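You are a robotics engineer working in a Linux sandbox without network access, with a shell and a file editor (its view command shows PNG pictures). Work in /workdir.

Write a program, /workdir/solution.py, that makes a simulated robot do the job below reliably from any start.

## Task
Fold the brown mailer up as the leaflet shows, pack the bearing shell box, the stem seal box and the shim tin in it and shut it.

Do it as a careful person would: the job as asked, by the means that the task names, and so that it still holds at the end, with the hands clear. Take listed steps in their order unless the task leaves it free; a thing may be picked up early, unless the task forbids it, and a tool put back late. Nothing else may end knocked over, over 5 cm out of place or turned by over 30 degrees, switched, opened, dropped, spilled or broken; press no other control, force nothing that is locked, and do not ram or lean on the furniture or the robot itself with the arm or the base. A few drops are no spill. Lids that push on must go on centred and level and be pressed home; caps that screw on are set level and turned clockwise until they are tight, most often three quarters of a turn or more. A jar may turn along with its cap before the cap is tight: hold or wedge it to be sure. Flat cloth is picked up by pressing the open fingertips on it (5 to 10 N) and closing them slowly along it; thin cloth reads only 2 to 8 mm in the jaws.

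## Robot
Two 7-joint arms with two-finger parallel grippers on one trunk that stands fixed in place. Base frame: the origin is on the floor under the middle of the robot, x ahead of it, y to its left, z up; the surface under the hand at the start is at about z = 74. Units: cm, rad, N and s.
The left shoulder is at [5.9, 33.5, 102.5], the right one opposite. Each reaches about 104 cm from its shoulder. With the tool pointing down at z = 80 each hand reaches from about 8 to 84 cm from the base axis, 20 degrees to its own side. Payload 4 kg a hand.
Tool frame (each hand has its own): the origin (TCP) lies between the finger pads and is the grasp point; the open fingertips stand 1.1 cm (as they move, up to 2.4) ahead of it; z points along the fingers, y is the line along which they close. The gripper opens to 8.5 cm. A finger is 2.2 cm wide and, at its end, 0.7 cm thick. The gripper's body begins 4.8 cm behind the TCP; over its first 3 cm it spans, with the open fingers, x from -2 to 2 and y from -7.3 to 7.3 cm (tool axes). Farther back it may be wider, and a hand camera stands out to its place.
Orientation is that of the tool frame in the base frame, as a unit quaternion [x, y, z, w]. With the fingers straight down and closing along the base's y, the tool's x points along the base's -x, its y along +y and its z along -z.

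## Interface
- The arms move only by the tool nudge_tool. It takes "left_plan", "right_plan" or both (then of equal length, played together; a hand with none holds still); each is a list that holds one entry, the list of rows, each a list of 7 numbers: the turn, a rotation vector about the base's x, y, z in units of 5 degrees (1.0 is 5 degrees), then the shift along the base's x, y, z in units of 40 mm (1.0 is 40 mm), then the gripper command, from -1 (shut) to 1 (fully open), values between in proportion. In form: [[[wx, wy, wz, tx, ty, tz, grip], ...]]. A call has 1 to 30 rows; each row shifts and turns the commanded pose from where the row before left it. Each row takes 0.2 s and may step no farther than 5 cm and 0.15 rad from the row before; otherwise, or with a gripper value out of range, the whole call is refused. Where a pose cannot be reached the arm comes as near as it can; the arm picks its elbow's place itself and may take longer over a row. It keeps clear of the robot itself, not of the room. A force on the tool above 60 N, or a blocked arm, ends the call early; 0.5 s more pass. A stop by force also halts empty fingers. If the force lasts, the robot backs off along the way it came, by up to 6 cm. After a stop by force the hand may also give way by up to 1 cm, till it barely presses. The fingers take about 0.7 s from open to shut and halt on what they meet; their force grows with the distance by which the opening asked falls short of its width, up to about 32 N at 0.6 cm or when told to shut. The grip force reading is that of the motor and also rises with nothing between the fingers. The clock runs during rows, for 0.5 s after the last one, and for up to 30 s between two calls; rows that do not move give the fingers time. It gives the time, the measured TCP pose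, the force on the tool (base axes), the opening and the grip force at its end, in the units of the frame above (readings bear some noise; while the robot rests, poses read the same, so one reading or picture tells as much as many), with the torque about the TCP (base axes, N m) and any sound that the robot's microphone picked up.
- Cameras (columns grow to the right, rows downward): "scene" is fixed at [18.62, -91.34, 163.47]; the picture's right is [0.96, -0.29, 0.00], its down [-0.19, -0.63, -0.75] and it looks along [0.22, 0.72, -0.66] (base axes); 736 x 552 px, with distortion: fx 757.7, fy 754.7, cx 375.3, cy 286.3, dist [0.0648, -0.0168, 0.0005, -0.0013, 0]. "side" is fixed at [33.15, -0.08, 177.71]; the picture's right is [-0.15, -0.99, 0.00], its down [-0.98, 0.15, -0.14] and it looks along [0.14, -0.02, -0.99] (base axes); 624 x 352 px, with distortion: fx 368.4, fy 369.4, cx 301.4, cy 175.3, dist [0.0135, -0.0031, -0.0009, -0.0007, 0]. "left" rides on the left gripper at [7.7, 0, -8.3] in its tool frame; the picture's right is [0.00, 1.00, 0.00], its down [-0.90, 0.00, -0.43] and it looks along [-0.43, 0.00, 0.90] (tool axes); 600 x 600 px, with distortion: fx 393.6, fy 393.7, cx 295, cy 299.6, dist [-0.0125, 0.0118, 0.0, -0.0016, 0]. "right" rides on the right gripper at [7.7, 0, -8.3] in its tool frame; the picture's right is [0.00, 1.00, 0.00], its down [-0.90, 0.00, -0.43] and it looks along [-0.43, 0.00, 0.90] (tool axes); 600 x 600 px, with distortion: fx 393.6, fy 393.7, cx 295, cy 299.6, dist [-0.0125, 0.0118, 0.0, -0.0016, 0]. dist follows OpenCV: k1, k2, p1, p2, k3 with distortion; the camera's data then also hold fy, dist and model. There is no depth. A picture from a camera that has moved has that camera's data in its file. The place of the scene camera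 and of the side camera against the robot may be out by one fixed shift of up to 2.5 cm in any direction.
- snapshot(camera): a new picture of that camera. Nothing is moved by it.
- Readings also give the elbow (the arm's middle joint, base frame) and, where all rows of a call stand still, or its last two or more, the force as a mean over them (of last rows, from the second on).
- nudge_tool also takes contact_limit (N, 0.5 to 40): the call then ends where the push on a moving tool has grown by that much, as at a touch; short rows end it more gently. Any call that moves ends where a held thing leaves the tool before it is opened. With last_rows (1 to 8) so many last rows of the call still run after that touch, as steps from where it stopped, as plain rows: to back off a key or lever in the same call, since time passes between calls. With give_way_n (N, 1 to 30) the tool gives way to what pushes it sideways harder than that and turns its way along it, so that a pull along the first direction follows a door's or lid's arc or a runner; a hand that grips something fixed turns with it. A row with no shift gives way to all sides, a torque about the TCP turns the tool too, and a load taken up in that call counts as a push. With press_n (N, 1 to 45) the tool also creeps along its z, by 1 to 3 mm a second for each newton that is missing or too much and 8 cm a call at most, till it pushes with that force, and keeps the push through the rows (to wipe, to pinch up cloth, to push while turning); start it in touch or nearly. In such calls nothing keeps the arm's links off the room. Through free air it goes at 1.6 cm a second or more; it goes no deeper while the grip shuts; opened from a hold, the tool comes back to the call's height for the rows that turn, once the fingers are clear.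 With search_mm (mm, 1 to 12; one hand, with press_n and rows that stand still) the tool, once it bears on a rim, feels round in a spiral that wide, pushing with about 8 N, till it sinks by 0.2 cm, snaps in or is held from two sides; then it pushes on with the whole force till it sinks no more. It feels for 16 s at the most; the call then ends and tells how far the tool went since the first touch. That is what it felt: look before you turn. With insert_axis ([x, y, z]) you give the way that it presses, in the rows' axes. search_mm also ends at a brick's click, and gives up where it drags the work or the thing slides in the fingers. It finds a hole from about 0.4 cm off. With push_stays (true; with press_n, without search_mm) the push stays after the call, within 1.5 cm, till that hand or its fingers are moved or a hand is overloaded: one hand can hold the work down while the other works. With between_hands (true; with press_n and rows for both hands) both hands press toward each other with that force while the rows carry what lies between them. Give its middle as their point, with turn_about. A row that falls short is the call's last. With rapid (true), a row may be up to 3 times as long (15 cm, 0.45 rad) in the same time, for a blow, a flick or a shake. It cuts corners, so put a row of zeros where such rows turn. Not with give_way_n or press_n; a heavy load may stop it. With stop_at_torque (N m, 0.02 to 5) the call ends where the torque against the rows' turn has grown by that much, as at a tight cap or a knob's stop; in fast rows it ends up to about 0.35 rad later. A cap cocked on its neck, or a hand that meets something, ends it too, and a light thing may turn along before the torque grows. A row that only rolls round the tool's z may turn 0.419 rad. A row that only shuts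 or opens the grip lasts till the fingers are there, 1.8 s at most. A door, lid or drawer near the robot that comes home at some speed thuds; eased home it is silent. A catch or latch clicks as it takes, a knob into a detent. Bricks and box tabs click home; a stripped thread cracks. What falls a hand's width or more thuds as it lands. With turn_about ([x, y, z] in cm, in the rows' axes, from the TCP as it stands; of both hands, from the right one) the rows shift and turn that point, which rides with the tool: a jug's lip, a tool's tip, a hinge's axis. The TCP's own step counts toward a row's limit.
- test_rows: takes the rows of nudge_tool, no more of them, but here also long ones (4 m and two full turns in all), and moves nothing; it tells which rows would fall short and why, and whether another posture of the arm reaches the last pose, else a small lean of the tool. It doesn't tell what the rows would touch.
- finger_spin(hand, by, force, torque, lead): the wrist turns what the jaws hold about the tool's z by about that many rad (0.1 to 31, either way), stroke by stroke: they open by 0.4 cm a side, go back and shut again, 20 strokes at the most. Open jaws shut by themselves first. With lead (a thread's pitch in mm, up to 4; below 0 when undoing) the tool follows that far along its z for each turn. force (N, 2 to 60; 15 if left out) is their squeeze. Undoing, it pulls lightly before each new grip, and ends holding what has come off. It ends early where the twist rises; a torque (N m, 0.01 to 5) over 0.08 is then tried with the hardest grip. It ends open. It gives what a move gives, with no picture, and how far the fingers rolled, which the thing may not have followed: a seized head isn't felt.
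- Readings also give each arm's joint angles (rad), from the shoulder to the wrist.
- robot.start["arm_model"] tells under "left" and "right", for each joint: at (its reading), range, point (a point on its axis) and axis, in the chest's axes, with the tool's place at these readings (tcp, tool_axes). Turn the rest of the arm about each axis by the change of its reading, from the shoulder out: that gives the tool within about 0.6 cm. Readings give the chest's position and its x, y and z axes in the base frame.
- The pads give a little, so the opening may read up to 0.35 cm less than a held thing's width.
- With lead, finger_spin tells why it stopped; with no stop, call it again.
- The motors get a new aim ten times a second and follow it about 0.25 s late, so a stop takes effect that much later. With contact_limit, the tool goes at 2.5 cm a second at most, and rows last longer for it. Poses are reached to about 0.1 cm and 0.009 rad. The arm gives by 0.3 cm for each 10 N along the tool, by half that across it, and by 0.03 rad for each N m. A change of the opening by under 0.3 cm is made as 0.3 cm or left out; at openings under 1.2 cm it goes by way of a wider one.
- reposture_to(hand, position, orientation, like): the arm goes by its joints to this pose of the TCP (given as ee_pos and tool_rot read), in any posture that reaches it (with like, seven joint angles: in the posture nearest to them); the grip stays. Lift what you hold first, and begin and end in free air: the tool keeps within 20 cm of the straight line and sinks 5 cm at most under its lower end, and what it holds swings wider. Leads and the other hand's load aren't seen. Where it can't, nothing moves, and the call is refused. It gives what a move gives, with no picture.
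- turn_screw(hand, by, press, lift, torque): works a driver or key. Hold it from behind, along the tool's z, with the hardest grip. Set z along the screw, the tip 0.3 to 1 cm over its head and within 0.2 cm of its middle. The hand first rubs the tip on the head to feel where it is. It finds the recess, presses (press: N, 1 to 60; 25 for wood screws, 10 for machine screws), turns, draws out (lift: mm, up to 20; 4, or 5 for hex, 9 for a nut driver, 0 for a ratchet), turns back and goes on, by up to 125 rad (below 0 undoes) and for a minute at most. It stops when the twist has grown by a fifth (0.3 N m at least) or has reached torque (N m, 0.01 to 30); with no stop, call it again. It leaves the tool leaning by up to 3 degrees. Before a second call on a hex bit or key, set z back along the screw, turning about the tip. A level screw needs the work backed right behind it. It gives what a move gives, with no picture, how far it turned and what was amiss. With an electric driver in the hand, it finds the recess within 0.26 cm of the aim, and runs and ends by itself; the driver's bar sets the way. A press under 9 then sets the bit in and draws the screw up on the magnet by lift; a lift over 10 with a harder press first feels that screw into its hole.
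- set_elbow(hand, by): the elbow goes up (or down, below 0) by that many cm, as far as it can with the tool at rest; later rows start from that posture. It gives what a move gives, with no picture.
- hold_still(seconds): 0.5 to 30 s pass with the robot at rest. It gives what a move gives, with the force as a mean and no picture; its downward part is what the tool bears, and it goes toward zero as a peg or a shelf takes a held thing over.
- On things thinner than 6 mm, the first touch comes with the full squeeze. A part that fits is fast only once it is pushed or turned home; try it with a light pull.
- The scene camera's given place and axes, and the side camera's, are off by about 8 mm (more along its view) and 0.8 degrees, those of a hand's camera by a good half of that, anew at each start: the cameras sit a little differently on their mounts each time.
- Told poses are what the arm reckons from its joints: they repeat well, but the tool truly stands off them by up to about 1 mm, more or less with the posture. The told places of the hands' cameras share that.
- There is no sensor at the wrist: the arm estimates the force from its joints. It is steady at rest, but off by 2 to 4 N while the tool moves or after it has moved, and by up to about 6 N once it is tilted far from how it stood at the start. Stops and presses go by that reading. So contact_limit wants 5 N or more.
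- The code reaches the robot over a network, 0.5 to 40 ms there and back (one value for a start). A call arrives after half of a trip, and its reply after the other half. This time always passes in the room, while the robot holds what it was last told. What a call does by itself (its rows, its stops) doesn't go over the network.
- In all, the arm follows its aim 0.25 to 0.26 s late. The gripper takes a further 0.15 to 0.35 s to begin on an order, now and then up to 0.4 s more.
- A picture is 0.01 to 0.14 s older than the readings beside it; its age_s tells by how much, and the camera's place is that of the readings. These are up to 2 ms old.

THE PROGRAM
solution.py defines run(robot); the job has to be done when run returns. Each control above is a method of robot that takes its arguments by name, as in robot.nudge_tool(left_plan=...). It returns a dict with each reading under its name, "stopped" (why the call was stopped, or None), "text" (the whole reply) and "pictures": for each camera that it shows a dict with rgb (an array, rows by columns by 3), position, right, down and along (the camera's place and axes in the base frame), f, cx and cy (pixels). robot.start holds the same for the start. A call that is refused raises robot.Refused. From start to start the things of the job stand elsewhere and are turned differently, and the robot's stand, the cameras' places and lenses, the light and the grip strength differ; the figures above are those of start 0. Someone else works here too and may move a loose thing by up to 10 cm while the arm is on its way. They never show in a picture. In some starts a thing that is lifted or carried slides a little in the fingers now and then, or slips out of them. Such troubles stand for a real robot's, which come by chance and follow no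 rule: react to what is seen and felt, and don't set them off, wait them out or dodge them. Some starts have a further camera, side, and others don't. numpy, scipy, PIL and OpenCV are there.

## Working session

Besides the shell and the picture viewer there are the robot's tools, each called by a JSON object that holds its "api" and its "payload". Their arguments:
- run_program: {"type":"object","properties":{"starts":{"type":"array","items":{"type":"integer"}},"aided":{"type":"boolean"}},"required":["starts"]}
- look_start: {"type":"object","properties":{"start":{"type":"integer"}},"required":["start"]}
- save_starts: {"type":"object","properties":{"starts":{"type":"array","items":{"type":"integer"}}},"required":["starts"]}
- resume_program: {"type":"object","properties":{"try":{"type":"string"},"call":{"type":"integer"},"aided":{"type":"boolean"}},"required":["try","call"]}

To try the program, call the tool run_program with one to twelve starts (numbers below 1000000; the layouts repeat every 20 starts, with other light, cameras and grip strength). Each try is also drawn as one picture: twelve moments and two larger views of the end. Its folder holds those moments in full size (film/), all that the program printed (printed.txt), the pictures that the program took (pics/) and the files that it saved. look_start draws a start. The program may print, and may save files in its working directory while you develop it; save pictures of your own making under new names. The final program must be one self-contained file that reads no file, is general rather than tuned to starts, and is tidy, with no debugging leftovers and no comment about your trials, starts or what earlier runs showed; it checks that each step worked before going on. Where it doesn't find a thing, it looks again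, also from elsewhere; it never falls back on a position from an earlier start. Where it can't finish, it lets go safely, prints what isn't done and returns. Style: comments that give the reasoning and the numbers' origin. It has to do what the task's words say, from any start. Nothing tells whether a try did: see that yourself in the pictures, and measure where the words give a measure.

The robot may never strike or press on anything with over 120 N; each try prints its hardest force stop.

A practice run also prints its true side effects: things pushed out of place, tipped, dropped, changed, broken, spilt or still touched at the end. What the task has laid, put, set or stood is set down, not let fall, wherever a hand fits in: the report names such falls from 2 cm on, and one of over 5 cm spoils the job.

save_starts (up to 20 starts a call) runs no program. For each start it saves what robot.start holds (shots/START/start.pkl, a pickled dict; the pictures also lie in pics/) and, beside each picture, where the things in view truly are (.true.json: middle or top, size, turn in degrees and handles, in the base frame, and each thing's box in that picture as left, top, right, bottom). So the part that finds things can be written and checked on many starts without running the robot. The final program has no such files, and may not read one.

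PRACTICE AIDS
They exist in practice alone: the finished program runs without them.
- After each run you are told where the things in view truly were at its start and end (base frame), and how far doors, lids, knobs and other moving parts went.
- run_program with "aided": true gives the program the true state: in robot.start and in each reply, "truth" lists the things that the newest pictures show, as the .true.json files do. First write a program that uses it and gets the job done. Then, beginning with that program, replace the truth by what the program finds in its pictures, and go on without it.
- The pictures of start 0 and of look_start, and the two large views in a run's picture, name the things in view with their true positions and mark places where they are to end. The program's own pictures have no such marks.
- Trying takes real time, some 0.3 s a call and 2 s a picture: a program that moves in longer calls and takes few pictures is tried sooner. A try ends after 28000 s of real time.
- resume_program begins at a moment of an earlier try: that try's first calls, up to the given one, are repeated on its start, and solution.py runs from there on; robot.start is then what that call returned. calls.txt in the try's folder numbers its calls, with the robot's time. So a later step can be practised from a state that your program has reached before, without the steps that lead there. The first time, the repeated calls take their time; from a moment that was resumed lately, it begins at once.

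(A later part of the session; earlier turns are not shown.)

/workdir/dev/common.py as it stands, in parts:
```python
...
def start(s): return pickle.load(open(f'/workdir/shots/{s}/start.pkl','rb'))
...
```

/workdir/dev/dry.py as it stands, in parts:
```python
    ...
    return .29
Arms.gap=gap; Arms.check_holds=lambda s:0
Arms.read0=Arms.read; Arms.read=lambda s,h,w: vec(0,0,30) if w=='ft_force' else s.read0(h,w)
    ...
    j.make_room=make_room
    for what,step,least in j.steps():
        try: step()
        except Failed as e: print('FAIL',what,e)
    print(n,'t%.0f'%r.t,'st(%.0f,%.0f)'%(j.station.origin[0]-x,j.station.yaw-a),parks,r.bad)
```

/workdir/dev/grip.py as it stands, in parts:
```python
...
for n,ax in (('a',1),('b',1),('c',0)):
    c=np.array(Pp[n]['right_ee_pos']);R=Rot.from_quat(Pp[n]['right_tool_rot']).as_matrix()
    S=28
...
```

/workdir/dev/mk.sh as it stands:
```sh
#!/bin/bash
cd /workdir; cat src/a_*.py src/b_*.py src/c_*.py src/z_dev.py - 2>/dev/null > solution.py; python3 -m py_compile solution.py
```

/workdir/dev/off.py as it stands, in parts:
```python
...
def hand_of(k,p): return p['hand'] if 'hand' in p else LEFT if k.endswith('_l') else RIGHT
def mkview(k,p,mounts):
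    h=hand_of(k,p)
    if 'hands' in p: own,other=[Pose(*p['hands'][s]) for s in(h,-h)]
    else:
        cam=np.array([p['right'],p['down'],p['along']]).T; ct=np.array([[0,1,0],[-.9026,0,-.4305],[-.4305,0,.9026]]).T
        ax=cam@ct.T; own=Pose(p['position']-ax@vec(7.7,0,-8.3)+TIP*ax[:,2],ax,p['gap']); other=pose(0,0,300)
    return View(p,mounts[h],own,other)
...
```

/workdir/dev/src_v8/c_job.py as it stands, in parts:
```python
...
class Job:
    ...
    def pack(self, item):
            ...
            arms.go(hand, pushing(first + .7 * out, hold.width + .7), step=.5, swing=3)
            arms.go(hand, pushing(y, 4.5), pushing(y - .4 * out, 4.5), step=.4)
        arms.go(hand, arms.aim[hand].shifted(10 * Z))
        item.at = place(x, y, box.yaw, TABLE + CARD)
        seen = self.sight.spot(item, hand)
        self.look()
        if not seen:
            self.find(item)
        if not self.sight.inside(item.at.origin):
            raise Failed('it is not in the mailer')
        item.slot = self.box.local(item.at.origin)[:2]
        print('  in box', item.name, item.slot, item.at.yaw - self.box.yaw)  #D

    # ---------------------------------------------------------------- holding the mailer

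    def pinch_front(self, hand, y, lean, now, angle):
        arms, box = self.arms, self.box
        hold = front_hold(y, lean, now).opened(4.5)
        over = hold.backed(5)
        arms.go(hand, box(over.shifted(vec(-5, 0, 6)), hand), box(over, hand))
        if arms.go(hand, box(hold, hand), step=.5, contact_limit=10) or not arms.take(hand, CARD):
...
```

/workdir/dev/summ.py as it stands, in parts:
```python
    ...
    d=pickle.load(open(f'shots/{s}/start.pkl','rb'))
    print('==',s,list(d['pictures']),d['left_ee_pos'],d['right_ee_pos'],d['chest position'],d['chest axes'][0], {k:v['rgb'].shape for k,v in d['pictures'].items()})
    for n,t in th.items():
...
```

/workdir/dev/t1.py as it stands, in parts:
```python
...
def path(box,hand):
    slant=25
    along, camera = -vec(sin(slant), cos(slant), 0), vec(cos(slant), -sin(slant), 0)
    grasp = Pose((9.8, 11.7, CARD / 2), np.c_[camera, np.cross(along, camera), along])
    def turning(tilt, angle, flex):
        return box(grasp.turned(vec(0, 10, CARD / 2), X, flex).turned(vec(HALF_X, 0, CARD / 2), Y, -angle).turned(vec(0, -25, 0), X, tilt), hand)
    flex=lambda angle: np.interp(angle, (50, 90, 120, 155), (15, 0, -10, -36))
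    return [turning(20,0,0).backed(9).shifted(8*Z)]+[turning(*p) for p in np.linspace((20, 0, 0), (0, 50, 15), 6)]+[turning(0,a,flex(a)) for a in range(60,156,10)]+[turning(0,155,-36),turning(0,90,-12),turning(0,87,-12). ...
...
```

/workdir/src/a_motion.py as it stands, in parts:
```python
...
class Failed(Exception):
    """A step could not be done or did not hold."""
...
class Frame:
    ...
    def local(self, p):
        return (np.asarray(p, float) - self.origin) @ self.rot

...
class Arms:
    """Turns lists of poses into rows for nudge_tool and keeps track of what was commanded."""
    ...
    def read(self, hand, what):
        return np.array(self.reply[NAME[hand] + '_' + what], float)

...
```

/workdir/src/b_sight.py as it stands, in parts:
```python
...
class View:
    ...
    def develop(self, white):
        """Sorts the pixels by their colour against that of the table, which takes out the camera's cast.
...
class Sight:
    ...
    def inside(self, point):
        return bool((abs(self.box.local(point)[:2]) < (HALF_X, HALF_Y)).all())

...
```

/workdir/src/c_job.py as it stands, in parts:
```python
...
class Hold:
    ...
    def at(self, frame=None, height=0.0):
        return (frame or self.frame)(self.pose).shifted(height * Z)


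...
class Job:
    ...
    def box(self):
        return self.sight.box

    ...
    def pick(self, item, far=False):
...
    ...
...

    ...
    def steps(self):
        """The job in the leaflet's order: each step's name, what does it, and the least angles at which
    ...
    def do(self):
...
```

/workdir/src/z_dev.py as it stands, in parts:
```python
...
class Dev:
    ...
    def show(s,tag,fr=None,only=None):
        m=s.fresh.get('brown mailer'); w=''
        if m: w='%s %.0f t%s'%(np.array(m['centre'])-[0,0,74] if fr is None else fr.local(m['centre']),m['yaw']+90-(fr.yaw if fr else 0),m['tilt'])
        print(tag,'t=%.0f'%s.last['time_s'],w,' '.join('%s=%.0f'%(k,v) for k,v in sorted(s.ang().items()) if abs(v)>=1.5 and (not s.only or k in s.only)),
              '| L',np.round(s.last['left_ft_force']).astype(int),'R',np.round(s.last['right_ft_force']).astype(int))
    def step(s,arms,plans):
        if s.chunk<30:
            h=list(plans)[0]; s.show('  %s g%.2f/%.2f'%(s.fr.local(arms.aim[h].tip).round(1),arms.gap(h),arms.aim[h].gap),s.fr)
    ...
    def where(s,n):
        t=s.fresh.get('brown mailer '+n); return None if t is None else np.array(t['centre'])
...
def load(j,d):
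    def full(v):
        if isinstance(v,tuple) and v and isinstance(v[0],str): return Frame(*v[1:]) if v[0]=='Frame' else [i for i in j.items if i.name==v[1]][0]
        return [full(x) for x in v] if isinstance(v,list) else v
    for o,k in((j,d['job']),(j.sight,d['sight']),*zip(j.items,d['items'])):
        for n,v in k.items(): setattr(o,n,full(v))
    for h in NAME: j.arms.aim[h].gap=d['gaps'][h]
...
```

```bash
            # It may have been moved by 10 cm; paint that is farther off has to be much plainer to count.
            paint *='''),
('''        """The camera rides with the fingers, so what they hold fast keeps its place in the picture."""''',
 '''        """The camera rides with the fingers, so what they hold fast keeps its place in the picture.
        Shifting shadows change up to a fifth of the paint; a slide of a centimetre changes over a third."""'''),
])
E
cat > src/c_job.py <<'E'


# -------------------------------------------------------------------- where the fingers meet the card

def way(angle):
    """The direction in the x-z plane at this angle above +x."""
    return vec(cos(angle), 0, sin(angle))


def distance_to(p, x_range, half_y):
    return np.hypot(max(x_range[0] - p[0], p[0] - x_range[1], 0), max(abs(p[1]) - half_y, 0))


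def bearing(hand, point):
    out = from_shoulder(hand, point)
    return np.degrees(np.arctan2(out[1], out[0]))


def front_hold(y, lean, angle):
    """The fingers on both faces of the front wall, which stands at this angle, down to half its height."""
    return pose(-HALF_X, y, 3.5, 90, 0, lean).turned(vec(-HALF_X, 0, CARD / 2), Y, angle - 90)


def on_back_ear(tilt, angle):
    """The pinch on the left back ear while the blank is tipped about its right edge by tilt and the
    back wall stands at angle. The ear's own crease is bent so that the hand keeps off the table."""
    along, camera = -vec(sin(25), cos(25), 0), vec(cos(25), -sin(25), 0)
    grasp = Pose((9.8, 11.7, CARD / 2), np.c_[camera, np.cross(along, camera), along])
    flex = np.interp(angle, (0, 50, 90, 120, 155), (0, 15, 0, -10, -36))
    return (grasp.turned(vec(0, 10, CARD / 2), X, flex).turned(vec(HALF_X, 0, CARD / 2), Y, -angle)
            .turned(vec(0, -25, 0), X, tilt))


def on_side_wall(slant, wall, roll, lean=0.0, outer=None, out=4.0):
    """One finger touches the left inner wall, out cm from its crease, when the outer wall stands at wall
    and the two creases of its top add up to roll. The other finger is opened to y = outer. The wrist
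    leans outwards by lean, and by slant away from the lid."""
    def across(angle):
        return vec(0, cos(angle), sin(angle))

    axes, normal = attitude(0, -slant, lean), across(wall + roll - 90)
    point = vec(slant / 8 - 1.6, HALF_Y, CARD / 2) + WALL * across(wall) + TOP * across(wall + roll / 2)
    point += out * across(wall + roll)
    finger = touching(point, normal, axes)
    if wall + roll > 180:
        # Past level the card slopes away under the finger, and it is the pad's lower edge that bears.
        finger = Pose(point + normal * CARD / 2 + 1.1 * sin(slant) * Z, axes)
    gap = 0 if outer is None else outer - finger.tip[1]
    return finger.shifted(gap / 2 * Y).backed(-shortening(gap)).opened(gap)


def on_rolled_wall(z, gap=SHUT, y=10.05):
    """The jaws astride the left double wall, whose middle is at y = 10.05, with their tips at height z."""
    return pose(1.5, y, z, 0, -25, 0, gap)


class Hold:
    """A way to take a thing: the width between the jaws and the hand's pose in the thing's frame."""

    def __init__(self, frame, width, lean, offset):
        self.frame, self.width = frame, width
        # A hand that reaches far out leans so much that its tips' corners need 0.9 cm above the table.
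        far = lean < -20
        self.pose = pose(-offset, 0, .9 if far else .35, 0, lean, gap=min(width + 2.4, OPEN))
        self.pose = self.pose.backed(-shortening(width) * far)

    def at(self, frame=None, height=0.0):
        return (frame or self.frame)(self.pose).shifted(height * Z)


# -------------------------------------------------------------------- the job

class Job:
    def __init__(self, robot):
        self.arms = Arms(robot)
        self.sight = Sight(robot, self.arms)
        self.items = self.sight.items
        self.goal = self.station = self.back_hand = self.flat_route = self.route = None      # see plan()
        self.holder = None       # the hand that has the front wall, and its pose while the mailer lies level
        self.astray = None       # a thing that may not be where it was last seen
        self.latched = set()     # the sides whose tabs are home

    @property
    def box(self):
        return self.sight.box

    @property
    def angles(self):
        return self.sight.angles

    # ---------------------------------------------------------------- looking and planning

    def rest(self, hand):
        """Beside the mailer and above its open lid, with the whole of it in the camera's view."""
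        x, y = self.box.origin[:2] if self.box else (0, 0)
        return pose(max(x - 7, 36), y + 20 * hand, TABLE + 27, 0, 0, 22 * hand)

    def clear(self, *hands):
        self.arms.move({hand: [self.rest(hand)] for hand in hands or NAME})

    def look(self, *hands, **expected):
        """Finds the mailer from the hands' rest places or, failing that, from farther ahead."""
        hands = hands or tuple(NAME)
        self.clear(*hands)
        if not self.sight.follow(hands, expected):
            self.look_ahead(*hands, **expected)

    def look_ahead(self, *hands, **expected):
        self.arms.move({hand: [self.rest(hand).shifted(12 * X)] for hand in hands})
        seen = self.sight.follow(hands, expected)
        self.clear(*hands)
        if not seen:
            raise Failed('the mailer does not look as it should')

    def lookouts(self):
        """Brings both hands to where they see the near and then the far half of the table."""
        y = self.box.origin[1] if self.box else 0
        for p in (pose(36, 22, TABLE + 28, 0, 5), pose(56, 28, TABLE + 28, 0, -20)):
            self.arms.move({hand: [p.mirrored(hand).shifted(y * Y)] for hand in NAME})
            yield

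    def survey(self):
        """Finds the blank, the table's edge and the things. Seeing the blank also with the cameras turned
        by a quarter tells their mounts' errors apart from its own place."""
        arms, sight = self.arms, self.sight
        for hand in NAME:
            arms.unwind(hand, pose(46, 24 * hand, TABLE + 28))
        for _ in self.lookouts():
            sight.gather()
        sight.find_blank()
        middle = Frame(*self.box.origin[:2], 0)
        arms.move({hand: [middle(pose(0, 17, 22, 90), hand)] for hand in NAME})
        sight.gather()
        self.clear()
        sight.gather()
        if not sight.calibrate() or not all(item.at for item in self.items):
            raise Failed('not all of them were seen')
        self.plan()

    def find(self, item):
        """Looks for a thing that is not where it was, with both hands and from several places."""
        self.clear()
        found = self.sight.spot(item, *NAME) or any(self.sight.spot(item, *NAME) for _ in self.lookouts())
        self.clear()
        if not found:
            raise Failed('the %s is nowhere to be seen' % item.name)

    def overhang_missing(self):
        """How much nearer the blank must come for a fingertip (2.2 cm) to get under its front wall."""
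        return self.box.point((-HALF_X - WALL, 4 * np.sign(self.box.yaw), 0))[0] - (self.sight.edge - 2.2)

    def plan(self):
        """Chooses the hand that raises the back wall and the station, the nearest place at which it reaches
        the whole of that arc; then the goal, square and between the arms, where all the rest is done."""
        x, y, yaw = *self.box.origin[:2], self.box.yaw
        dragged = x - max(self.overhang_missing(), 0)
        path = [on_back_ear(20, 0).backed(9).shifted(8 * Z)] + [on_back_ear(0, a) for a in range(50, 156, 15)]
        options = []
        for hand in NAME:
            for turned in hand * np.arange(-4, 36, 2):
                for along in (dragged, x + 2):
                    reach = [stretch(hand, Frame(along, y, turned)(p, hand)) for p in path]
                    miss = max(32 - min(reach), max(reach) - 70, 0)
                    options.append((10 * miss + abs(turned - yaw) + along - dragged, hand, along, turned))
        _, self.back_hand, along, turned = min(options)
        self.station = Frame(along, y, turned)
        self.goal = Frame(max(45, self.sight.edge + 9), np.clip(y, -8, 2), 0)
        # The places that the blank sweeps, first lying flat and then with the back wall up. Bending that
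        # wall draws the mailer about 2 cm nearer and turns it by up to 9 degrees.
        marks = vec(x, y, yaw), vec(dragged, y, yaw), vec(along, y, turned)
        self.flat_route = [Frame(*p) for a, b in zip(marks, marks[1:]) for p in np.linspace(a, b, 6)]
        self.route = [Frame(*p) for drift in (vec(0, 0, 3 * self.back_hand), vec(-2, 0, -9 * self.back_hand))
                      for p in np.linspace(marks[2] + drift, vec(*self.goal.origin[:2], 0), 6)]
        print('plan', marks, self.goal.origin, self.back_hand, min(options)[0])  #D

    # ---------------------------------------------------------------- the three things

    def hand_for(self, point):
        return LEFT if point[1] > self.box.origin[1] else RIGHT

    def holds(self, item, hand, far=False):
        """The ways in which the hand can take the item, the least turn of the wrist first. Far ones lean
        the hand by 35 degrees, which gains some 15 cm of reach but is no hold for packing."""
        (x, y, _), ahead = item.at.origin, bearing(hand, item.at.origin)
        if far:
            sides = [(t, w) for t, w in ((0, item.size[1]), (90, item.size[0])) if w < OPEN - 1]
            turns = [(0 if item.round else (item.at.yaw + t - ahead + 90) % 180 - 90, w) for t, w in sides]
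            holds = [Hold(Frame(x, y, ahead + t), w, -35, 0) for t, w in sorted(turns, key=lambda t: abs(t[0]))]
        else:
            turns = (20, 90, 160) if item.round else [(hand * (item.at.yaw - ahead) + 5) % 180 - 5]
            holds = [Hold(Frame(x, y, ahead + hand * t), item.size[1], item.lean, item.offset) for t in turns]
        return [h for h in holds if all(28 < stretch(hand, h.at(height=z)) < 71.5 for z in (0, 6))]

    def within_reach(self, hand, p):
        while stretch(hand, p) > 70:
            p = p.shifted(-turn(Z, bearing(hand, p.tip)) @ X)
        return p

    def pick(self, item, far=False):
        """Looks from 17 and from 6 cm above the thing, and takes it once it stays where it was seen."""
        arms, hand = self.arms, self.hand_for(item.at.origin)
        height, self.astray = 17, item
        for _ in range(8):
            holds = self.holds(item, hand, far)
            if not holds:
                break
            hold, before = holds[0], item.at
            arms.go(hand, self.within_reach(hand, hold.at(height=height)))
            if not self.sight.spot(item, hand):
                break
            if height > 6 or np.linalg.norm(item.at.origin - before.origin) > .8:
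                height = 6
                continue
            twist = 0 if item.round else (item.at.yaw - before.yaw + 90) % 180 - 90
            hold.frame = Frame(*item.at.origin[:2], hold.frame.yaw + twist)
            arms.go(hand, hold.at(height=5), hold.at(height=2))
            if not arms.go(hand, hold.at(), step=.5, contact_limit=8) and arms.take(hand, hold.width):
                print('  picked', item.name, arms.gap(hand))  #D
                return hand, hold
            arms.grip(hand, hold.pose.gap)
            arms.go(hand, arms.aim[hand].shifted(5 * Z))
            height = 17
        raise Failed('the %s could not be taken' % item.name)

    def carry(self, hand, *poses):
        self.arms.go(hand, *[p.opened(SHUT) for p in poses], step=2.5)

    def set_down(self, hand, hold, at, room):
        """Lowers the thing till it bears, and opens by room only if that is at the height of its place.
        The force reading wanders while the arm moves, so a touch that comes early is tried once more."""
        arms = self.arms
        for _ in range(2):
            arms.go(hand, hold.at(at, -.1).opened(SHUT), step=.5, contact_limit=8)
            print('  set', arms.aim[hand].tip - hold.at(at).tip, arms.gap(hand))  #D
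            if arms.aim[hand].tip[2] < hold.at(at).tip[2] + 1:
                return arms.grip(hand, min(hold.width + room, OPEN))
            self.carry(hand, arms.aim[hand].shifted(Z))
        raise Failed('something is in the way')

    def room_at(self, item, point):
        """How far the thing would be, at that point, from being in the way of the blank (its side walls, its
        length with the ears, that with the back wall up) or too near the open lid for the hand's camera."""
        room = min([distance_to(f.local(point), (-6.3, 6.3), 25) for f in self.flat_route + self.route] +
                   [distance_to(f.local(point), (-13.1, 31.4), 15.8) + 1 for f in self.flat_route] +
                   [distance_to(f.local(point), (-7, 8), 15.8) for f in self.route] + [99]) - item.radius
        return min(room - 1, distance_to(self.goal.local(point), (6, 8), 15.3) - 13.5)

    def make_room(self, item):
        """Moves a thing to the nearest good spot if it is in the way of the folding or too far for packing."""
        if self.astray is item:
            self.find(item)
        at = item.at.origin
        hand = self.hand_for(at)
        far = not self.holds(item, hand)
        if self.sight.inside(at) or not far and (self.latched or self.room_at(item, at) > 0):
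            return
        spots = []
        for point in self.sight.bare_spots():
            reach = np.linalg.norm(from_shoulder(hand, point)[:2])
            apart = min(np.linalg.norm(point - other.at.origin) for other in self.items if other is not item)
            if self.hand_for(point) == hand and 38 + 14 * far < reach < 66 and apart > 10:
                spots.append((min(self.room_at(item, point), 1.5) - .02 * np.linalg.norm(point - at), *point[:2]))
        if not spots:
            return
        _, x, y = max(spots)
        print('park', item.name, at, '->', x, y, self.room_at(item, vec(x, y, TABLE)))  #D
        to = Frame(x, y, bearing(hand, vec(x, y, TABLE)) + 20 * hand * (not far))
        hand, hold = self.pick(item, far)
        self.carry(hand, hold.at(height=CARRY), hold.at(to, CARRY))
        self.set_down(hand, hold, to, 2.4)
        self.arms.go(hand, hold.at(to, 3), self.within_reach(hand, hold.at(to, 12)))
        item.at = to
        if not self.sight.spot(item, hand):
            raise Failed('the %s is not where it was put' % item.name)
        self.astray = None
        self.clear(hand)

    def place(self, x, y, height=0.0):
        """A frame at this point of the mailer's own, and square to it."""
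        return Frame(*self.box.point((x, y, 0))[:2], self.box.yaw, TABLE + height)

    def pack(self, item):
        self.make_room(item)
        if self.sight.inside(item.at.origin):
            return
        arms, sight = self.arms, self.sight
        hand, hold = self.pick(item)
        taken = sight.in_hand(item, hand)
        x, y, _ = self.box.local(hold.frame.origin)
        path = [hold.at(height=CARRY)]
        if x > 0:
            # From behind, the way leads round the lid's wing: 15.2 cm, and 9.5 for the hand's camera.
            aside = hand * max(hand * y, 27)
            path += [hold.at(Frame(*self.place(along, aside).origin[:2], hold.frame.yaw), CARRY) for along in (x, -2)]
        beside = hold.at(self.place(-2, 19 * hand), CARRY)
        self.carry(hand, *path, beside)
        self.look(-hand)
        if sight.has_slid(item, hand, taken):
            raise Failed('it has slid in the fingers')

        x, y = item.slot
        if not y:
            # The middle one goes half way between the other two as they really lie.
            y = np.mean([i.slot[1] - np.sign(i.slot[1]) * i.size[1] / 2 for i in self.items if i is not item])
        # The hand is so wide that it fits between the side walls only within 2 cm of the middle.
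        first = np.clip(y, -2, 2)
        inside = self.place(x, first, CARD)
        over = hold.at(self.place(-2, 16 * hand), WALL + 2.6)
        try:
            self.carry(hand, over, hold.at(inside, WALL + 2.3))
            self.set_down(hand, hold, inside, .7)
        except Failed:
            if hand in arms.holding:
                self.carry(hand, arms.aim[hand].shifted((over.tip - arms.aim[hand].tip) * Z), over, beside)
            raise
        if y != first:
            self.push_aside(hand, item, hold.width, first)
        arms.go(hand, arms.aim[hand].shifted(10 * Z))
        item.at = self.place(x, y, CARD)
        seen = sight.spot(item, hand)
        self.look()
        if not seen:
            self.find(item)
        if not sight.inside(item.at.origin):
            raise Failed('it is not in the mailer')
        item.slot = self.box.local(item.at.origin)[:2]
        print('  in box', item.name, item.slot, item.at.yaw - self.box.yaw)  #D

    def push_aside(self, hand, item, width, first):
        """Slides the thing from y = first to its slot with the inner finger. The wrist leans towards the
        middle by 20 degrees, which lifts the outer finger over the thing and keeps the hand off the wall."""
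        (x, y), out = item.slot, np.sign(item.slot[1])

        def pushing(to, gap):
            p = pose(x, to - out * width / 2, 1, 0, item.lean, 0, gap)
            p = p.turned(p.tip, p.axes[:, 0], -20 * out)
            return self.box(p.shifted(out * gap / 2 * p.axes[:, 1]).backed(-shortening(gap)))

        self.arms.go(hand, pushing(first + .7 * out, width + .7), step=.5, swing=3)
        self.arms.go(hand, pushing(y, 4.5), pushing(y - .4 * out, 4.5), step=.4)

    # ---------------------------------------------------------------- holding the mailer

    def take_front(self, hand, y, lean, to, angle=None):
        """Pinches the front wall at y, sets it to angle and slides the mailer to the place asked.
        Returns the hold in the mailer's frame."""
        arms, box = self.arms, self.box
        # The cameras see this wall edge-on, so its angle is kept to the range in which it stands by itself.
        now = np.clip(self.angles['front'], 78, 89)
        angle = angle or now
        hold = front_hold(y, lean, now).opened(4.5)
        over = hold.backed(5)
        arms.go(hand, box(over.shifted(vec(-5, 0, 6)), hand), box(over, hand))
        if arms.go(hand, box(hold, hand), step=.5, contact_limit=10) or not arms.take(hand, CARD):
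            raise Failed('the fingers missed the front wall')
        hold = front_hold(y, lean, angle)
        arms.go(hand, box(hold, hand), swing=3)
        self.holder = hand, arms.aim[hand]
        if np.linalg.norm(to.origin - box.origin) > 1 or abs(to.yaw - box.yaw) > 2:
            lifted = hold.shifted(.4 * Z)
            arms.go(hand, box(lifted, hand), to(lifted, hand), to(hold, hand), step=1, swing=3)
            self.sight.box = box = to
            self.holder = hand, arms.aim[hand]
        self.angles['front'] = angle
        self.look(-hand)
        seen = self.box.local(box.origin)
        if abs(seen[0]) > .8 or abs(seen[1]) > 2 or abs(self.box.yaw - box.yaw) > 3:
            raise Failed('the mailer is not where the fingers should have brought it')
        # The pads fix x and yaw better than a picture does; along the wall only the picture tells.
        self.sight.box = Frame(*box.point((0, -seen[1], 0))[:2], box.yaw)
        return front_hold(y + hand * seen[1], lean, angle)

    def let_go(self, hand):
        self.holder = None
        self.arms.grip(hand, 4)
        over = self.arms.aim[hand].backed(5)
        self.arms.go(hand, over, over.shifted(self.box.rot @ vec(-5, 0, 6)), self.rest(hand))

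    def press_floor(self, hand, hold, newtons):
        """Puts the fingertips on the floor's far half and looks whether the blank is still there."""
        arms, box = self.arms, self.box
        arms.go(hand, box(hold.backed(12), hand), box(hold.backed(.4), hand))
        arms.press(hand, newtons)
        self.look(-hand)
        if np.linalg.norm(self.box.origin - box.origin) > 1.5:
            raise Failed('the blank has been moved')

    # ---------------------------------------------------------------- folding

    def front_wall(self):
        """Flat card gives the fingers no hold, so the blank is dragged till its front wall juts over the
        table's edge. One hand then holds the floor down; the other hooks the wall up and pushes it over."""
        arms = self.arms
        hand = LEFT if self.box.origin[1] < 0 else RIGHT
        holder = -hand
        # The end of the wall that is nearer to the table's edge is lifted.
        end = 4 * np.sign(self.box.yaw)
        lean = -20
        axes = attitude(90, lean)
        up, face = -axes[:, 2], vec(cos(lean), 0, -sin(lean))
        hinge = vec(-HALF_X, end * hand, CARD / 2)

        def pushing(angle, inside=0.0):
            # Till the wall is as steep as the finger, its edge rides on the finger's back, 2 cm from the tip.
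            along, outward = way(180 - angle), way(270 - angle)
            if angle < 90 + lean:
                p = Pose(hinge + WALL * along + CARD / 2 * outward - 2 * up + (inside - 1.35) * face, axes)
            else:
                p = touching(hinge + 5.2 * along, outward, axes)
            return self.box(p, hand)

        hold = pose(4, 2 - end * hand, CARD, 90, 10)
        for _ in range(5):
            need = self.overhang_missing()
            if need < .4:
                break
            # The fingertips grip the card little better than the table does: it follows about half way.
            self.press_floor(holder, hold, 12)
            arms.go(holder, arms.aim[holder].shifted(-X * min(2 * need, 8)), step=.7, press_n=12)
            arms.go(holder, arms.aim[holder].backed(8))
            self.look()
        self.press_floor(holder, hold, 24)
        arms.go(hand, pushing(0, -.8).backed(14), pushing(0, -.8).backed(3.5))
        if arms.go(hand, pushing(0, -.8), step=.5, contact_limit=8):
            raise Failed('the fingers did not get past the edge of the front wall')
        arms.go(hand, pushing(0, .3), step=.3)
        angles = 5, 10, 15, 20, 30, 40, 50, 60, *range(70, 146, 15)
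        arms.go(hand, *[pushing(a, .3) for a in angles], pushing(148), step=.8)
        arms.wait(5)
        D.show('held', self.box)
        arms.go(hand, *[pushing(a) for a in (130, 110, 90, 75)], step=1.5)
        arms.move({h: [arms.aim[h].backed(14)] for h in NAME})
        self.clear(holder)
        self.look(front=81)

    def back_wall(self):
        """Tipping the blank by its front wall lifts a back ear far enough for the other hand to pinch it.
        That hand swings the wall, with the lid on it, up and over the floor."""
        arms, hand = self.arms, self.back_hand
        holder = -hand
        hold = self.take_front(holder, 3, 0, self.station)
        box = self.box

        def holding(tilt):
            return box(hold.turned(vec(0, 25, 0), X, -tilt), holder)

        def turning(tilt, angle):
            return box(on_back_ear(tilt, angle), hand)

        # The blank is let down as the wall rises: from 50 degrees on, the hand clears the table without it.
        angles = np.linspace(np.clip(self.angles['back'], 0, 65), 50, 11)
        path = np.c_[np.interp(angles, (0, 50), (20, 0)), angles]
        arms.go(holder, *[holding(tilt) for tilt in np.linspace(0, path[0, 0], 5)], step=1, swing=2.5)
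        start = turning(*path[0]).opened(5)
        arms.go(hand, start.backed(9).shifted(8 * Z), start.backed(7), start)
        if not arms.take(hand, CARD):
            raise Failed('the fingers missed the back ear')
        arms.move({hand: [turning(*p) for p in path], holder: [holding(p[0]) for p in path]}, step=1, swing=3)
        # The lid comes down where the holder is.
        self.let_go(holder)
        arms.go(hand, *[turning(0, a) for a in (*range(60, 121, 10), 128, 136, 143, 150, 155)], step=1, swing=4)
        arms.wait(5)
        D.show('held', box)
        # The wall is led back to where it will stand, so that it does not spring.
        back = [turning(0, 120).turned(box.point((HALF_X, 0, CARD / 2)), box.rot @ Y, a) for a in (15, 30, 33)]
        arms.go(hand, *[turning(0, a) for a in (145, 135, 120)], *back, step=1, swing=4)
        arms.grip(hand, 3)
        arms.go(hand, arms.aim[hand].backed(7), arms.aim[hand].backed(10).shifted(8 * Z))
        self.look(front=81, back=86, **{side('back ear', hand): -15})

    def square_up(self):
        hand = LEFT if self.box.origin[1] < 0 else RIGHT
        self.take_front(hand, 4, 8, self.goal)
        self.let_go(hand)
        self.look(front=81)

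    def ears(self, hand):
        """Sweeps the back and then the front ear of one side inwards with the shut fingertips."""
        arms = self.arms
        self.take_front(-hand, 5, 15, self.goal, 86)
        box = self.box

        def pushing(end, angle):
            up, inward = vec(end * cos(85), 0, sin(85)), vec(-end * sin(85), 0, cos(85))
            hinge = vec(end * HALF_X, 10, CARD / 2) + 3.2 * up
            # At the back the hand comes from the side, under the lid's wing.
            part = np.clip(angle / 90, 0, 1)
            axes = attitude(0, -15 * part, 55 - 15 * part) if end > 0 else attitude(0, 0, 15)
            along, outward = cos(angle) * Y + sin(angle) * inward, sin(angle) * Y - cos(angle) * inward
            return box(touching(hinge + 4 * along, outward, axes), hand)

        for end, start in ((1, pushing(1, -40).shifted(box.rot @ (2.5 * X))), (-1, pushing(-1, -25))):
            arms.go(hand, start.backed(8).shifted(6 * Z), start.backed(6), start)
            arms.go(hand, *[pushing(end, a) for a in (*range(-15, 151, 15), 156)], step=1.2)
            arms.wait(4.5)
            D.show('deep', box)
            arms.go(hand, *[pushing(end, a) for a in (135, 120, 100, 80, 65)], pushing(end, 65).backed(9), step=1.5)
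            if end > 0:
                arms.go(hand, box(pose(-2, 24, 14, 0, 0, 25), hand))
        self.clear(hand)
        self.let_go(-hand)
        self.look_ahead(*NAME, front=81, back=78, **{side('front ear', hand): 84, side('back ear', hand): 84})

    def raise_side(self, hand):
        """Tips the mailer to get the fingertips under a side wall and lifts that against the ears, where it
        can't be bent past upright; so it sinks back to about 45 degrees."""
        arms, holder = self.arms, -hand
        hold = self.take_front(holder, 5, 15, self.goal, 89)
        box = self.box

        def holding(tilt):
            return box(hold.turned(vec(0, HALF_Y + CARD / 2, 0), X, -tilt), holder)

        arms.go(holder, holding(9.5), holding(19), step=1, swing=2.5)
        path = [box(on_side_wall(5, *p), hand) for p in ((22, 14, 62), (45, 24, 46), (65, 32, 35), (85, 40, 30))]
        under, outward = path[0], box.rot @ Y * hand
        arms.go(hand, under.shifted(12 * outward + 8 * Z), under.shifted(9 * outward), under)
        arms.go(holder, holding(9.5), holding(0), step=1, swing=2.5)
        arms.go(hand, *path[1:], step=1.2)
        arms.wait(2)
        arms.go(hand, path[2], path[1], path[1].backed(8), self.rest(hand), step=2)
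        self.let_go(holder)
        self.look(front=82, **{side('outer', hand): 45, side('top', hand): 7})

    def roll_side(self, hand):
        """Rolls a side wall in over its ears and latches it. The inner wall passes between the front and
        the back wall only if the back wall is within 7 degrees of upright and the front wall not past it."""
        arms, holder = self.arms, -hand
        self.take_front(holder, 5, 15, self.goal, 88)
        if not self.latched:
            self.straighten_back_wall(hand)
        D.show('hold', self.box)
        arms.heard = ''
        if self.angles[side('inner', hand)] < 70:
            self.roll_in(hand)
        else:
            astride_wall = self.box(on_rolled_wall(2, 3.5), hand)
            arms.go(hand, astride_wall.backed(10))
            arms.go(hand, astride_wall, step=1)
        self.angles.update({side(part, hand): 90 for part in ('outer', 'top', 'inner', 'front ear', 'back ear')})
        self.latch(hand)
        # The holder stays till the other hand is out, which would else drag the mailer along.
        arms.grip(hand, 3)
        arms.go(hand, arms.aim[hand].backed(9), self.rest(hand))
        self.let_go(holder)
        if 'click' not in arms.heard:
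            raise Failed('its tabs did not click home')
        self.latched.add(hand)
        self.angles.update(front=89, back=88)
        self.flat_route = self.route = []
        self.look()

    def straighten_back_wall(self, hand):
        """Folding the ears pulls the back wall open to about 75 degrees; holding it at 93 sets it to 85."""
        arms, box, axes = self.arms, self.box, attitude(0, 15, 50)

        def pushing(angle):
            return box(touching(vec(HALF_X, 7.5, CARD / 2) + 5.3 * way(angle), way(angle - 90), axes), hand)

        arms.go(hand, pushing(55).backed(22), pushing(55))
        arms.go(hand, pushing(70), pushing(80), pushing(93), step=.6)
        arms.wait(7)
        arms.go(hand, pushing(65), pushing(65).backed(22), step=2)

    def roll_in(self, hand):
        """The shut fingertips stand the wall up and bend its inner part over. Then the jaws open: the outer
        finger backs the outer wall, and the inner one pushes the inner wall down and draws it close."""
        arms = self.arms

        def pushing(wall, roll, lean=0, *more):
            return self.box(on_side_wall(25 - lean / 2, wall, roll, lean, *more), hand)

        arms.go(hand, pushing(35, 15, 40).backed(8), pushing(35, 15, 40))
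        arms.go(hand, pushing(50, 24, 35), pushing(65, 32, 28), pushing(80, 42, 10), pushing(85, 58), step=1)
        arms.go(hand, *[pushing(85, 58, 0, y) for y in np.linspace(9.3, 12.6, 7)])
        arms.go(hand, pushing(86, 76, 0, 12.5), pushing(86, 94, 0, 12.4), pushing(86, 112, 0, 12.1), step=.4)
        arms.go(hand, *[pushing(87, r, 0, y) for r, y in np.linspace((116, 11.9), (132, 11.1), 6)],
                *[pushing(89, r, 0, y, d) for r, y, d in np.linspace((135, 11.05, 4.2), (158, 10.7, 6), 8)])
        D.show('158', self.box)

    def latch(self, hand):
        """Clamps the double wall, which brings its tabs to their slots, and bears on its top with the palm.
        The tabs drop in only while the jaws give the wall some play; so if there is no click, clamping and
        easing take turns under the load."""
        arms = self.arms

        def clamping(*how):
            return self.box(on_rolled_wall(*how), hand)

        def bear_down(z, gap, newtons):
            while z > -.3 and arms.read(hand, 'ft_force')[2] < newtons:
                z -= .2
                arms.go(hand, clamping(z, gap))
            return z

        arms.go(hand, *[clamping(2, gap, y) for gap, y in np.linspace((2.4, 9.2), (0, 10.05), 5)], *[clamping(2)] * 4)
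        D.show('%.2f' % arms.gap(hand), self.box)
        for _ in range(6):
            # The double wall is 0.95 cm thick. The palm meets its top when the tips are 1.2 cm up or lower.
            arms.grip(hand, 1.4)
            arms.go(hand, clamping(1.2, 1.4), step=.2)
            low = bear_down(1.2, 1.4, 22)
            D.show('palm %.2f %.1f %s' % (arms.gap(hand), low, self.box.local(arms.measured(hand).tip)), self.box)
            if 'click' in arms.heard:
                break
            light = (low + 1.2) / 2
            arms.go(hand, clamping(light, 1.4), *[clamping(light)] * 5)
            bear_down(light, SHUT, 26)
            D.show('shut %.2f %s' % (arms.gap(hand), self.box.local(arms.measured(hand).tip)), self.box)
        arms.grip(hand, 1.4)
        arms.go(hand, clamping(2, 1.4), clamping(2, 2.4))

    def lid_flaps(self, hand):
        self.take_front(-hand, 3, 5, self.goal, 89)
        if self.angles['flap'] < 50:
            self.flap(hand)
        self.wing(hand)
        self.let_go(-hand)
        self.look(flap=65, **{side('wing', hand): 90})

    def flap(self, hand):
        """Pinches the tuck flap from the side and turns it about its crease on top of the upright lid.
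        It needs only a start, since the fingers steer it while the lid is shut."""
        arms, box, now = self.arms, self.box, self.angles['flap']
        crease = vec(HALF_X + .2, 0, 19.02)
        grasp = Pose(crease + (0, 6, 3), attitude(270, 0, 90))

        def folded(angle):
            return box(grasp.turned(crease, Y, -angle), hand)

        start = folded(now).opened(5)
        arms.go(hand, box(pose(0, 26, 26, 180, 0, 45), hand), start.backed(12), start)
        if not arms.take(hand, CARD):
            raise Failed('the fingers missed the tuck flap')
        arms.go(hand, *[folded(a) for a in np.linspace(now, 115, 13)[1:]], swing=5)
        arms.wait(4)
        arms.go(hand, *[folded(a) for a in np.linspace(115, 69, 6)[1:]], swing=5)
        arms.grip(hand, 3)
        arms.go(hand, arms.aim[hand].backed(12).opened(SHUT))
        self.angles['flap'] = 65

    def wing(self, hand):
        """Pushes a wing round to square; then one finger goes behind the lid, which would else give way,
        and the jaws squeeze the wing against it. To pass inside the side wall it must stay at about 90."""
        arms, box, axes = self.arms, self.box, attitude(90, 0, 65)
        deep = 160 if self.angles[side('wing', hand)] < 60 else 165

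        def pushing(angle, stop=None):
            along, outward = vec(-sin(angle), cos(angle), 0), vec(cos(angle), sin(angle), 0)
            return box(astride(vec(HALF_X, 9.2, 12.5) + 4 * along, outward, axes, X, stop), hand)

        arms.go(hand, pushing(-20).backed(10), pushing(-20))
        arms.go(hand, *[pushing(a) for a in (0, 15, 30, 45, 60, 75, 88)], step=1)
        arms.go(hand, *[pushing(88, x) for x in np.linspace(2.5, 7, 6)])
        arms.go(hand, *[pushing(*p) for p in np.linspace((92, 7), (deep, 6.4), 12)], step=.4)
        D.show('deep', box)
        arms.wait(4)
        arms.go(hand, *[pushing(*p) for p in np.linspace((deep, 6.4), (80, 7), 6)],
                pushing(80, 7).backed(10).opened(SHUT))
        self.clear(hand)

    def shut_lid(self):
        """One hand backs the back wall. The other takes the lid's top between its fingers, one on the lid
        and one on the tuck flap, and so steers the flap's edge in behind the front wall as the lid comes
        down. Then the flap's finger opens out of the way and the other presses the lid home."""
        arms, box = self.arms, self.box
        hand = LEFT if box.origin[1] > 0 else RIGHT
        holder = -hand
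        hinge = vec(HALF_X, 0, CARD / 2 + WALL)
        first = np.clip(self.angles['lid'] + 10, 10, 55)

        def between(near, far):
            span = far - near
            gap = np.linalg.norm(span)
            p = pose(*(near + far) / 2, 90, -np.degrees(np.arctan2(span[2], span[0])), gap=gap)
            return box(p.backed(-shortening(gap)), hand)

        def on_flap(lid, flap, down):
            return hinge + 11.95 * way(90 + lid) + down * way(90 + lid + flap) + CARD / 2 * way(lid + flap)

        def on_lid(lid):
            return hinge + np.interp(lid, (10, 55), (10.9, 7.65)) * way(90 + lid) + CARD / 2 * way(lid)

        def catching(p, x=0.0, y=0.0, z=0.0):
            # The catch is laid out for a lid at 10 degrees, and turned with one that is farther down.
            return p.shifted(box.rot @ vec(x, y * hand, z)).turned(box.point(hinge), box.rot @ Y, 10 - first)

        stop = box(touching(vec(HALF_X + .1, 3, 5), X, attitude(0, 12, 63)), holder)
        arms.go(holder, stop.backed(20).shifted(box.rot @ vec(1, 0, 3)), stop.shifted(box.rot @ X), stop)
        near, far = on_flap(10, 84, 4.2), on_lid(10)
        wide = between(near, far + 2.5 * X)
        arms.go(hand, catching(wide, 2.8, 20, 7), catching(wide, 2.8, 0, 7), catching(wide, 2.8, 0, 3))
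        arms.go(hand, catching(wide, 2.5, 0, 1), catching(wide), step=.7)
        arms.go(hand, *[catching(between(near, p)) for p in np.linspace(far + 2.5 * X, far, 6)])
        D.show('caught', box)
        # The lid's angle, the flap's, and how far from its crease the finger is. The flap's edge passes the
        # front wall's top at a lid of about 60 degrees, and needs over 105 there to be inside it.
        for leg in (((22, 86, 4.2), (35, 88, 4.2)), ((45, 93, 4.2), (51, 104, 4.2)),
                    ((57, 113, 4.2), (64, 110, 3.8)), ((70, 106, 3.1), (75, 102, 2.2))):
            leg = [(max(lid, first), flap, down) for lid, flap, down in leg]
            arms.go(hand, *[between(on_flap(*p), on_lid(p[0])) for p in leg], step=.5)
            D.show('%d g%.2f/%.2f' % (leg[-1][0], arms.gap(hand), arms.aim[hand].gap), box)
            # Jaws that stay wider than asked, even when given time, have the flap jammed on something.
            if arms.gap(hand) > arms.aim[hand].gap + .3:
                arms.wait(1)
            if arms.gap(hand) > arms.aim[hand].gap + .6:
                raise Failed('the tuck flap has jammed')
        arms.go(hand, *[between(on_lid(75) - gap * way(15), on_lid(75)) for gap in np.linspace(4.5, 8, 6)])
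        arms.go(hand, *[between(on_lid(lid) - 8 * way(15), on_lid(lid)) for lid in (80, 86, 90, 92)], step=.5)
        arms.wait(6)
        D.show('held', box)
        arms.move({h: [arms.aim[h].backed(14)] for h in NAME})
        self.look(lid=89, flap=90)

    # ---------------------------------------------------------------- the steps and their checks

    def steps(self):
        """The job in the leaflet's order: each step's name, what does it, and the least angles at which
        the pictures must afterwards show the creases that it works on, for the next step to succeed."""
        yield 'finding the blank and the three things', self.survey, {}
        for item in self.items:
            yield 'getting the %s out of the way' % item.name, partial(self.make_room, item), {}
        yield 'raising the front wall', self.front_wall, {'front': 65}
        yield 'raising the back wall', self.back_wall, {'back': 65}
        yield 'squaring the mailer up', self.square_up, {}
        for hand in NAME:
            yield ('folding in the ' + side('ears', hand), partial(self.ears, hand),
                   {side('front ear', hand): 55, side('back ear', hand): 55})
        for hand in NAME:
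            yield 'raising the ' + side('wall', hand), partial(self.raise_side, hand), {side('outer', hand): 25}
        for hand in NAME:
            yield ('rolling in the ' + side('wall', hand), partial(self.roll_side, hand),
                   {side(part, hand): 80 for part in ('outer', 'top', 'inner')})
        for item in self.items:
            yield 'packing the ' + item.name, partial(self.pack, item), {}
        for hand in NAME:
            yield ('folding the tuck flap and the ' + side('wing', hand), partial(self.lid_flaps, hand),
                   {'flap': 50, side('wing', hand): 85})
        yield 'shutting the lid', self.shut_lid, {'lid': 80}

    def back_off(self):
        """Sets down what is held and lets go, the hand that has the mailer last, and clears the hands."""
        arms = self.arms
        holder, level = self.holder or (RIGHT, None)
        for hand in (-holder, holder):
            arms.aim[hand] = now = arms.measured(hand, arms.aim[hand].gap)
            width = arms.holding.pop(hand, 0)
            if width > CARD:
                arms.go(hand, now.shifted((TABLE + .3 - now.tip[2]) * Z), step=.5, contact_limit=8)
            elif width and hand == holder and level:
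                arms.go(hand, level, step=1, swing=3)
            if arms.gap(hand) > CARD / 2:
                arms.grip(hand, min(arms.gap(hand) + (1 if width > CARD else 2.5), OPEN))
            if np.linalg.norm(arms.aim[hand].tip - self.rest(hand).tip) > 2:
                away = self.within_reach(hand, arms.aim[hand].backed(10))
                up = self.within_reach(hand, away.shifted(max(TABLE + 20 - away.tip[2], 0) * Z))
                arms.go(hand, away, up, step=2)
        self.holder = None
        self.clear()

    def attempt(self, what, step, least):
        """Does a step, and again from what the pictures show if it broke off or did not hold.
        Tells whether it is done."""
        D.mark(what)
        broke_off = False
        for _ in range(5):
            try:
                if broke_off:
                    self.back_off()
                    if self.goal:
                        self.look(**{crease: self.angles[crease] for crease in least})
                broke_off = False
                step()
                if all(self.angles[crease] > angle for crease, angle in least.items()):
                    return True
                print('While %s: it did not hold.' % what)
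            except Failed as why:
                print('While %s: %s.' % (what, why))
                broke_off = True
        return False

    def do(self):
        steps = list(self.steps())
        while steps and self.attempt(*steps[0]):
            del steps[0]
        if steps:
            print('Not done: %s.' % '; '.join(what for what, _, _ in steps))
            with suppress(Failed):
                self.back_off()
        else:
            print('The mailer is folded, packed and shut.')


def run(robot):
    Job(robot).do()
E
python3 - <<'E'
s=open('/workdir/src/b_sight.py').read()
s=s.replace('''class Item:
''','''CARRY = 2.8                      # things are carried low, yet clear of the others, which are 1.7 cm high


class Item:
''')
open('/workdir/src/b_sight.py','w').write(s)
s=open('/workdir/src/z_dev.py').read()
s=s.replace("if k not in('arms','sight','items','holder')}","if k not in('arms','sight','items','holder') and not callable(v) or isinstance(v,Frame)}")
open('/workdir/src/z_dev.py','w').write(s)
E
cat > dev/final.sh <<'E'
#!/bin/bash
# builds the finished program, without the debugging lines
cd /workdir; cat src/a_motion.py src/b_sight.py src/c_job.py | grep -v '#D' | grep -v '^ *D\.' > solution.py; python3 -m py_compile solution.py; grep -n '\bD\.' solution.py; awk 'length>120{print FILENAME": "FNR" "length}' solution.py; wc -l solution.py
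E
chmod +x dev/final.sh; dev/final.sh; python3 dev/dry.py
```

```text
1506 solution.py
0 t632 st(0,11) ['h>3', 't 9', 'e 7'] {}
1 t641 st(0,7) ['h 2', 't>4', 'e>2'] {}
2 t626 st(-3,-1) ['h 8', 't 12', 'e 0'] {}
3 t643 st(2,16) ['h 4', 't 12', 'e>2'] {}
4 t656 st(-1,1) ['h>4', 't>2', 'e 2'] {}
5 t625 st(-4,1) ['h 22', 't 10', 'e 8'] {}
6 t621 st(-5,-0) ['h 3', 't 0', 'e 2'] {}
7 t654 st(2,0) ['h>2', 't 0', 'e>2'] {}
8 t628 st(-8,0) ['h 3', 't 3', 'e 1'] {}
9 t630 st(2,-1) ['h>2', 't 4', 'e 0'] {}
10 t685 st(-1,-11) ['h>7', 't>2', 'e>2'] {}
11 t638 st(2,-11) ['h 2', 't 1', 'e>2'] {}
12 t640 st(-4,-1) ['h>4', 't 1', 'e 0'] {}
13 t624 st(-5,1) ['h 8', 't 1', 'e 5'] {}
14 t626 st(-0,1) ['h 8', 't 10', 'e>2'] {}
15 t645 st(2,1) ['h 7', 't 2', 'e>2'] {}
16 t654 st(2,-14) ['h 16', 't>2', 'e 1'] {}
17 t641 st(2,3) ['h>4', 't>2', 'e 4'] {}
18 t666 st(-5,-21) ['h>2', 't 3', 'e>2'] {}
19 t626 st(0,-2) ['h 1', 't>2', 'e 10'] {}
```

```bash
cd /workdir; python3 - <<'E'
def sub(p,pairs):
    s=open(p).read()
    for a,b in pairs:
        assert s.count(a)==1,(s.count(a),a)
        s=s.replace(a,b)
    open(p,'w').write(s)
sub('src/c_job.py',[
('''        """Lowers the thing till it bears, and opens by room only if that is at the height of its place.
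        The force reading wanders while the arm moves, so a touch that comes early is tried once more."""
        arms = self.arms
        for _ in range(2):
''','''        """Lowers the thing till it bears, and opens by room only if that is at the height of its place.
        The force reading wanders while the arm moves, so a touch that comes early is tried once more;
        if it comes again, the thing may lie on one of the others, but no higher."""
        arms = self.arms
        for allowed in (1, 2.2):
'''),
("hold.at(at).tip[2] + 1:","hold.at(at).tip[2] + allowed:"),
('''        if self.sight.inside(item.at.origin):
            return
        arms, sight = self.arms, self.sight
        hand, hold = self.pick(item)
''','''        if not self.sight.inside(item.at.origin):
            self.put_in(item)
        if not self.sight.inside(item.at.origin):
            raise Failed('it is not in the mailer')
        item.slot = self.box.local(item.at.origin)[:2]
        print('  in box', item.name, item.slot, item.at.yaw - self.box.yaw)  #D

    def put_in(self, item):
        """Brings the thing to the mailer's side, looks at the mailer and at the grip, and lifts it in."""
        arms, sight = self.arms, self.sight
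        hand, hold = self.pick(item)
'''),
('''        if not sight.inside(item.at.origin):
            raise Failed('it is not in the mailer')
        item.slot = self.box.local(item.at.origin)[:2]
        print('  in box', item.name, item.slot, item.at.yaw - self.box.yaw)  #D
''',''),
])
E
cat > /tmp/h3.py <<'E'
import sys; sys.path.insert(0,'dev')
exec(open('dev/off.py').read())
for run in sorted(glob.glob('runs/079_*'))[:5]:
  d=pickle.load(open(run+'/probe.pkl','rb')); ks=[k for k in d if 'in_hand' in k]; last=[p for p in d.values() if 'whites' in p][-1]
  for a,b,pa in zip(ks[::2],ks[1::2],('yellow','blue','red')):
    m=[]
    for k in(a,b):
        v=mkview(k,d[k],last['mounts']).develop(last['whites'][hand_of(k,d[k])]); m.append(np.where(v.hidden,np.nan,v.paints[pa]))
    f=lambda s:(lambda x,y:np.nansum(np.minimum(x,y))/np.nansum(np.maximum(x,y)))(m[0][200:,150:450],np.roll(m[1],s,0)[200:,150:450])
    print(pa,np.array([f(s) for s in(0,7,14,28,-28,42)]).round(2),end=' ')
  print()
E
python3 /tmp/h3.py
cat >> dev/dry.py <<'E'
E
python3 - <<'E'
import sys,re
s=open('/workdir/dev/dry.py').read()
s=s.replace("        try: step()\n","        n0=CNT[0]\n        try: step(); N.append(CNT[0]-n0)\n").replace("    for what,step,least in j.steps():","    N=[]\n    for what,step,least in j.steps():").replace("parks,r.bad)","parks,r.bad,N if len(sys.argv)>1 else '')")
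s=s.replace("Arms.gap=gap;","CNT=[0]; mv0=Arms.move\ndef mv(s,*a,**k): CNT[0]+=1; return mv0(s,*a,**k)\nArms.move=mv\nArms.gap=gap;")
open('/workdir/dev/dry.py','w').write(s)
E
python3 dev/dry.py 0 7
```

```text
yellow [0.95 0.87 0.79 0.65 0.71 0.53] blue [0.87 0.71 0.63 0.47 0.57 0.37] red [0.94 0.76 0.69 0.55 0.47 0.44] 
yellow [0.89 0.83 0.75 0.63 0.6  0.52] blue [0.93 0.75 0.65 0.49 0.5  0.37] red [0.94 0.76 0.7  0.56 0.46 0.42] 
yellow [0.9  0.83 0.75 0.62 0.58 0.5 ] blue [0.96 0.79 0.68 0.48 0.47 0.33] red [0.95 0.77 0.71 0.57 0.52 0.45] 
yellow [0.92 0.85 0.77 0.65 0.61 0.54] blue [0.96 0.77 0.67 0.52 0.52 0.4 ] red [0.93 0.75 0.69 0.57 0.48 0.46] 
yellow [0.9  0.84 0.76 0.64 0.58 0.53] blue [0.97 0.8  0.71 0.55 0.54 0.42] red [0.98 0.79 0.74 0.59 0.55 0.49] 
0 t632 st(0,11) ['h>3', 't 9', 'e 7'] {} [4, 10, 0, 0, 11, 17, 9, 17, 17, 13, 13, 23, 20, 14, 14, 12, 20, 14, 12]
7 t654 st(2,0) ['h>2', 't 0', 'e>2'] {} [4, 10, 0, 10, 17, 17, 9, 17, 17, 13, 13, 23, 20, 14, 14, 12, 20, 14, 12]
```

```bash
cd /workdir; cat > dev/fuzz.py <<'E'
def test(j):
    import random,sys
    rng=random.Random(int(1000*abs(D.start['left_ee_pos'][0]*D.start['right_ee_pos'][1]))+SEED)
    N=[4,10,10,10,11,17,9,17,17,13,13,23,20,14,14,12,20,14,12]; names=[s[0] for s in j.steps()]
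    st={'left':None}; mv=Arms.move; att=Job.attempt; la=Job.latch
    def move(a,*p,**k):
        r=mv(a,*p,**k)
        if st['left'] is not None:
            st['left']-=1; f=sys._getframe(1); w=[]
            while f: w.append(f.f_code.co_name); f=f.f_back
            if st['left']<=0 and 'roll_in' not in w:
                st['left']=None; f=sys._getframe(1)
                while f.f_code.co_name in('go','grip','take','clear','look','carry','press'): f=f.f_back
                raise Failed('INJ %s:%d'%(f.f_code.co_name,f.f_lineno))
        return r
    def attempt(s,what,step,least):
        st['left']=rng.randint(1,N[names.index(what)])
        if 'lid' in what: st['left']=rng.randint(4,9)
        return att(s,what,step,least)
    Arms.move=move; Job.attempt=attempt
    j.do(); D.show('END')
E
(echo SEED=0; cat dev/fuzz.py) | dev/mk.sh
```

```text
(no output)
```

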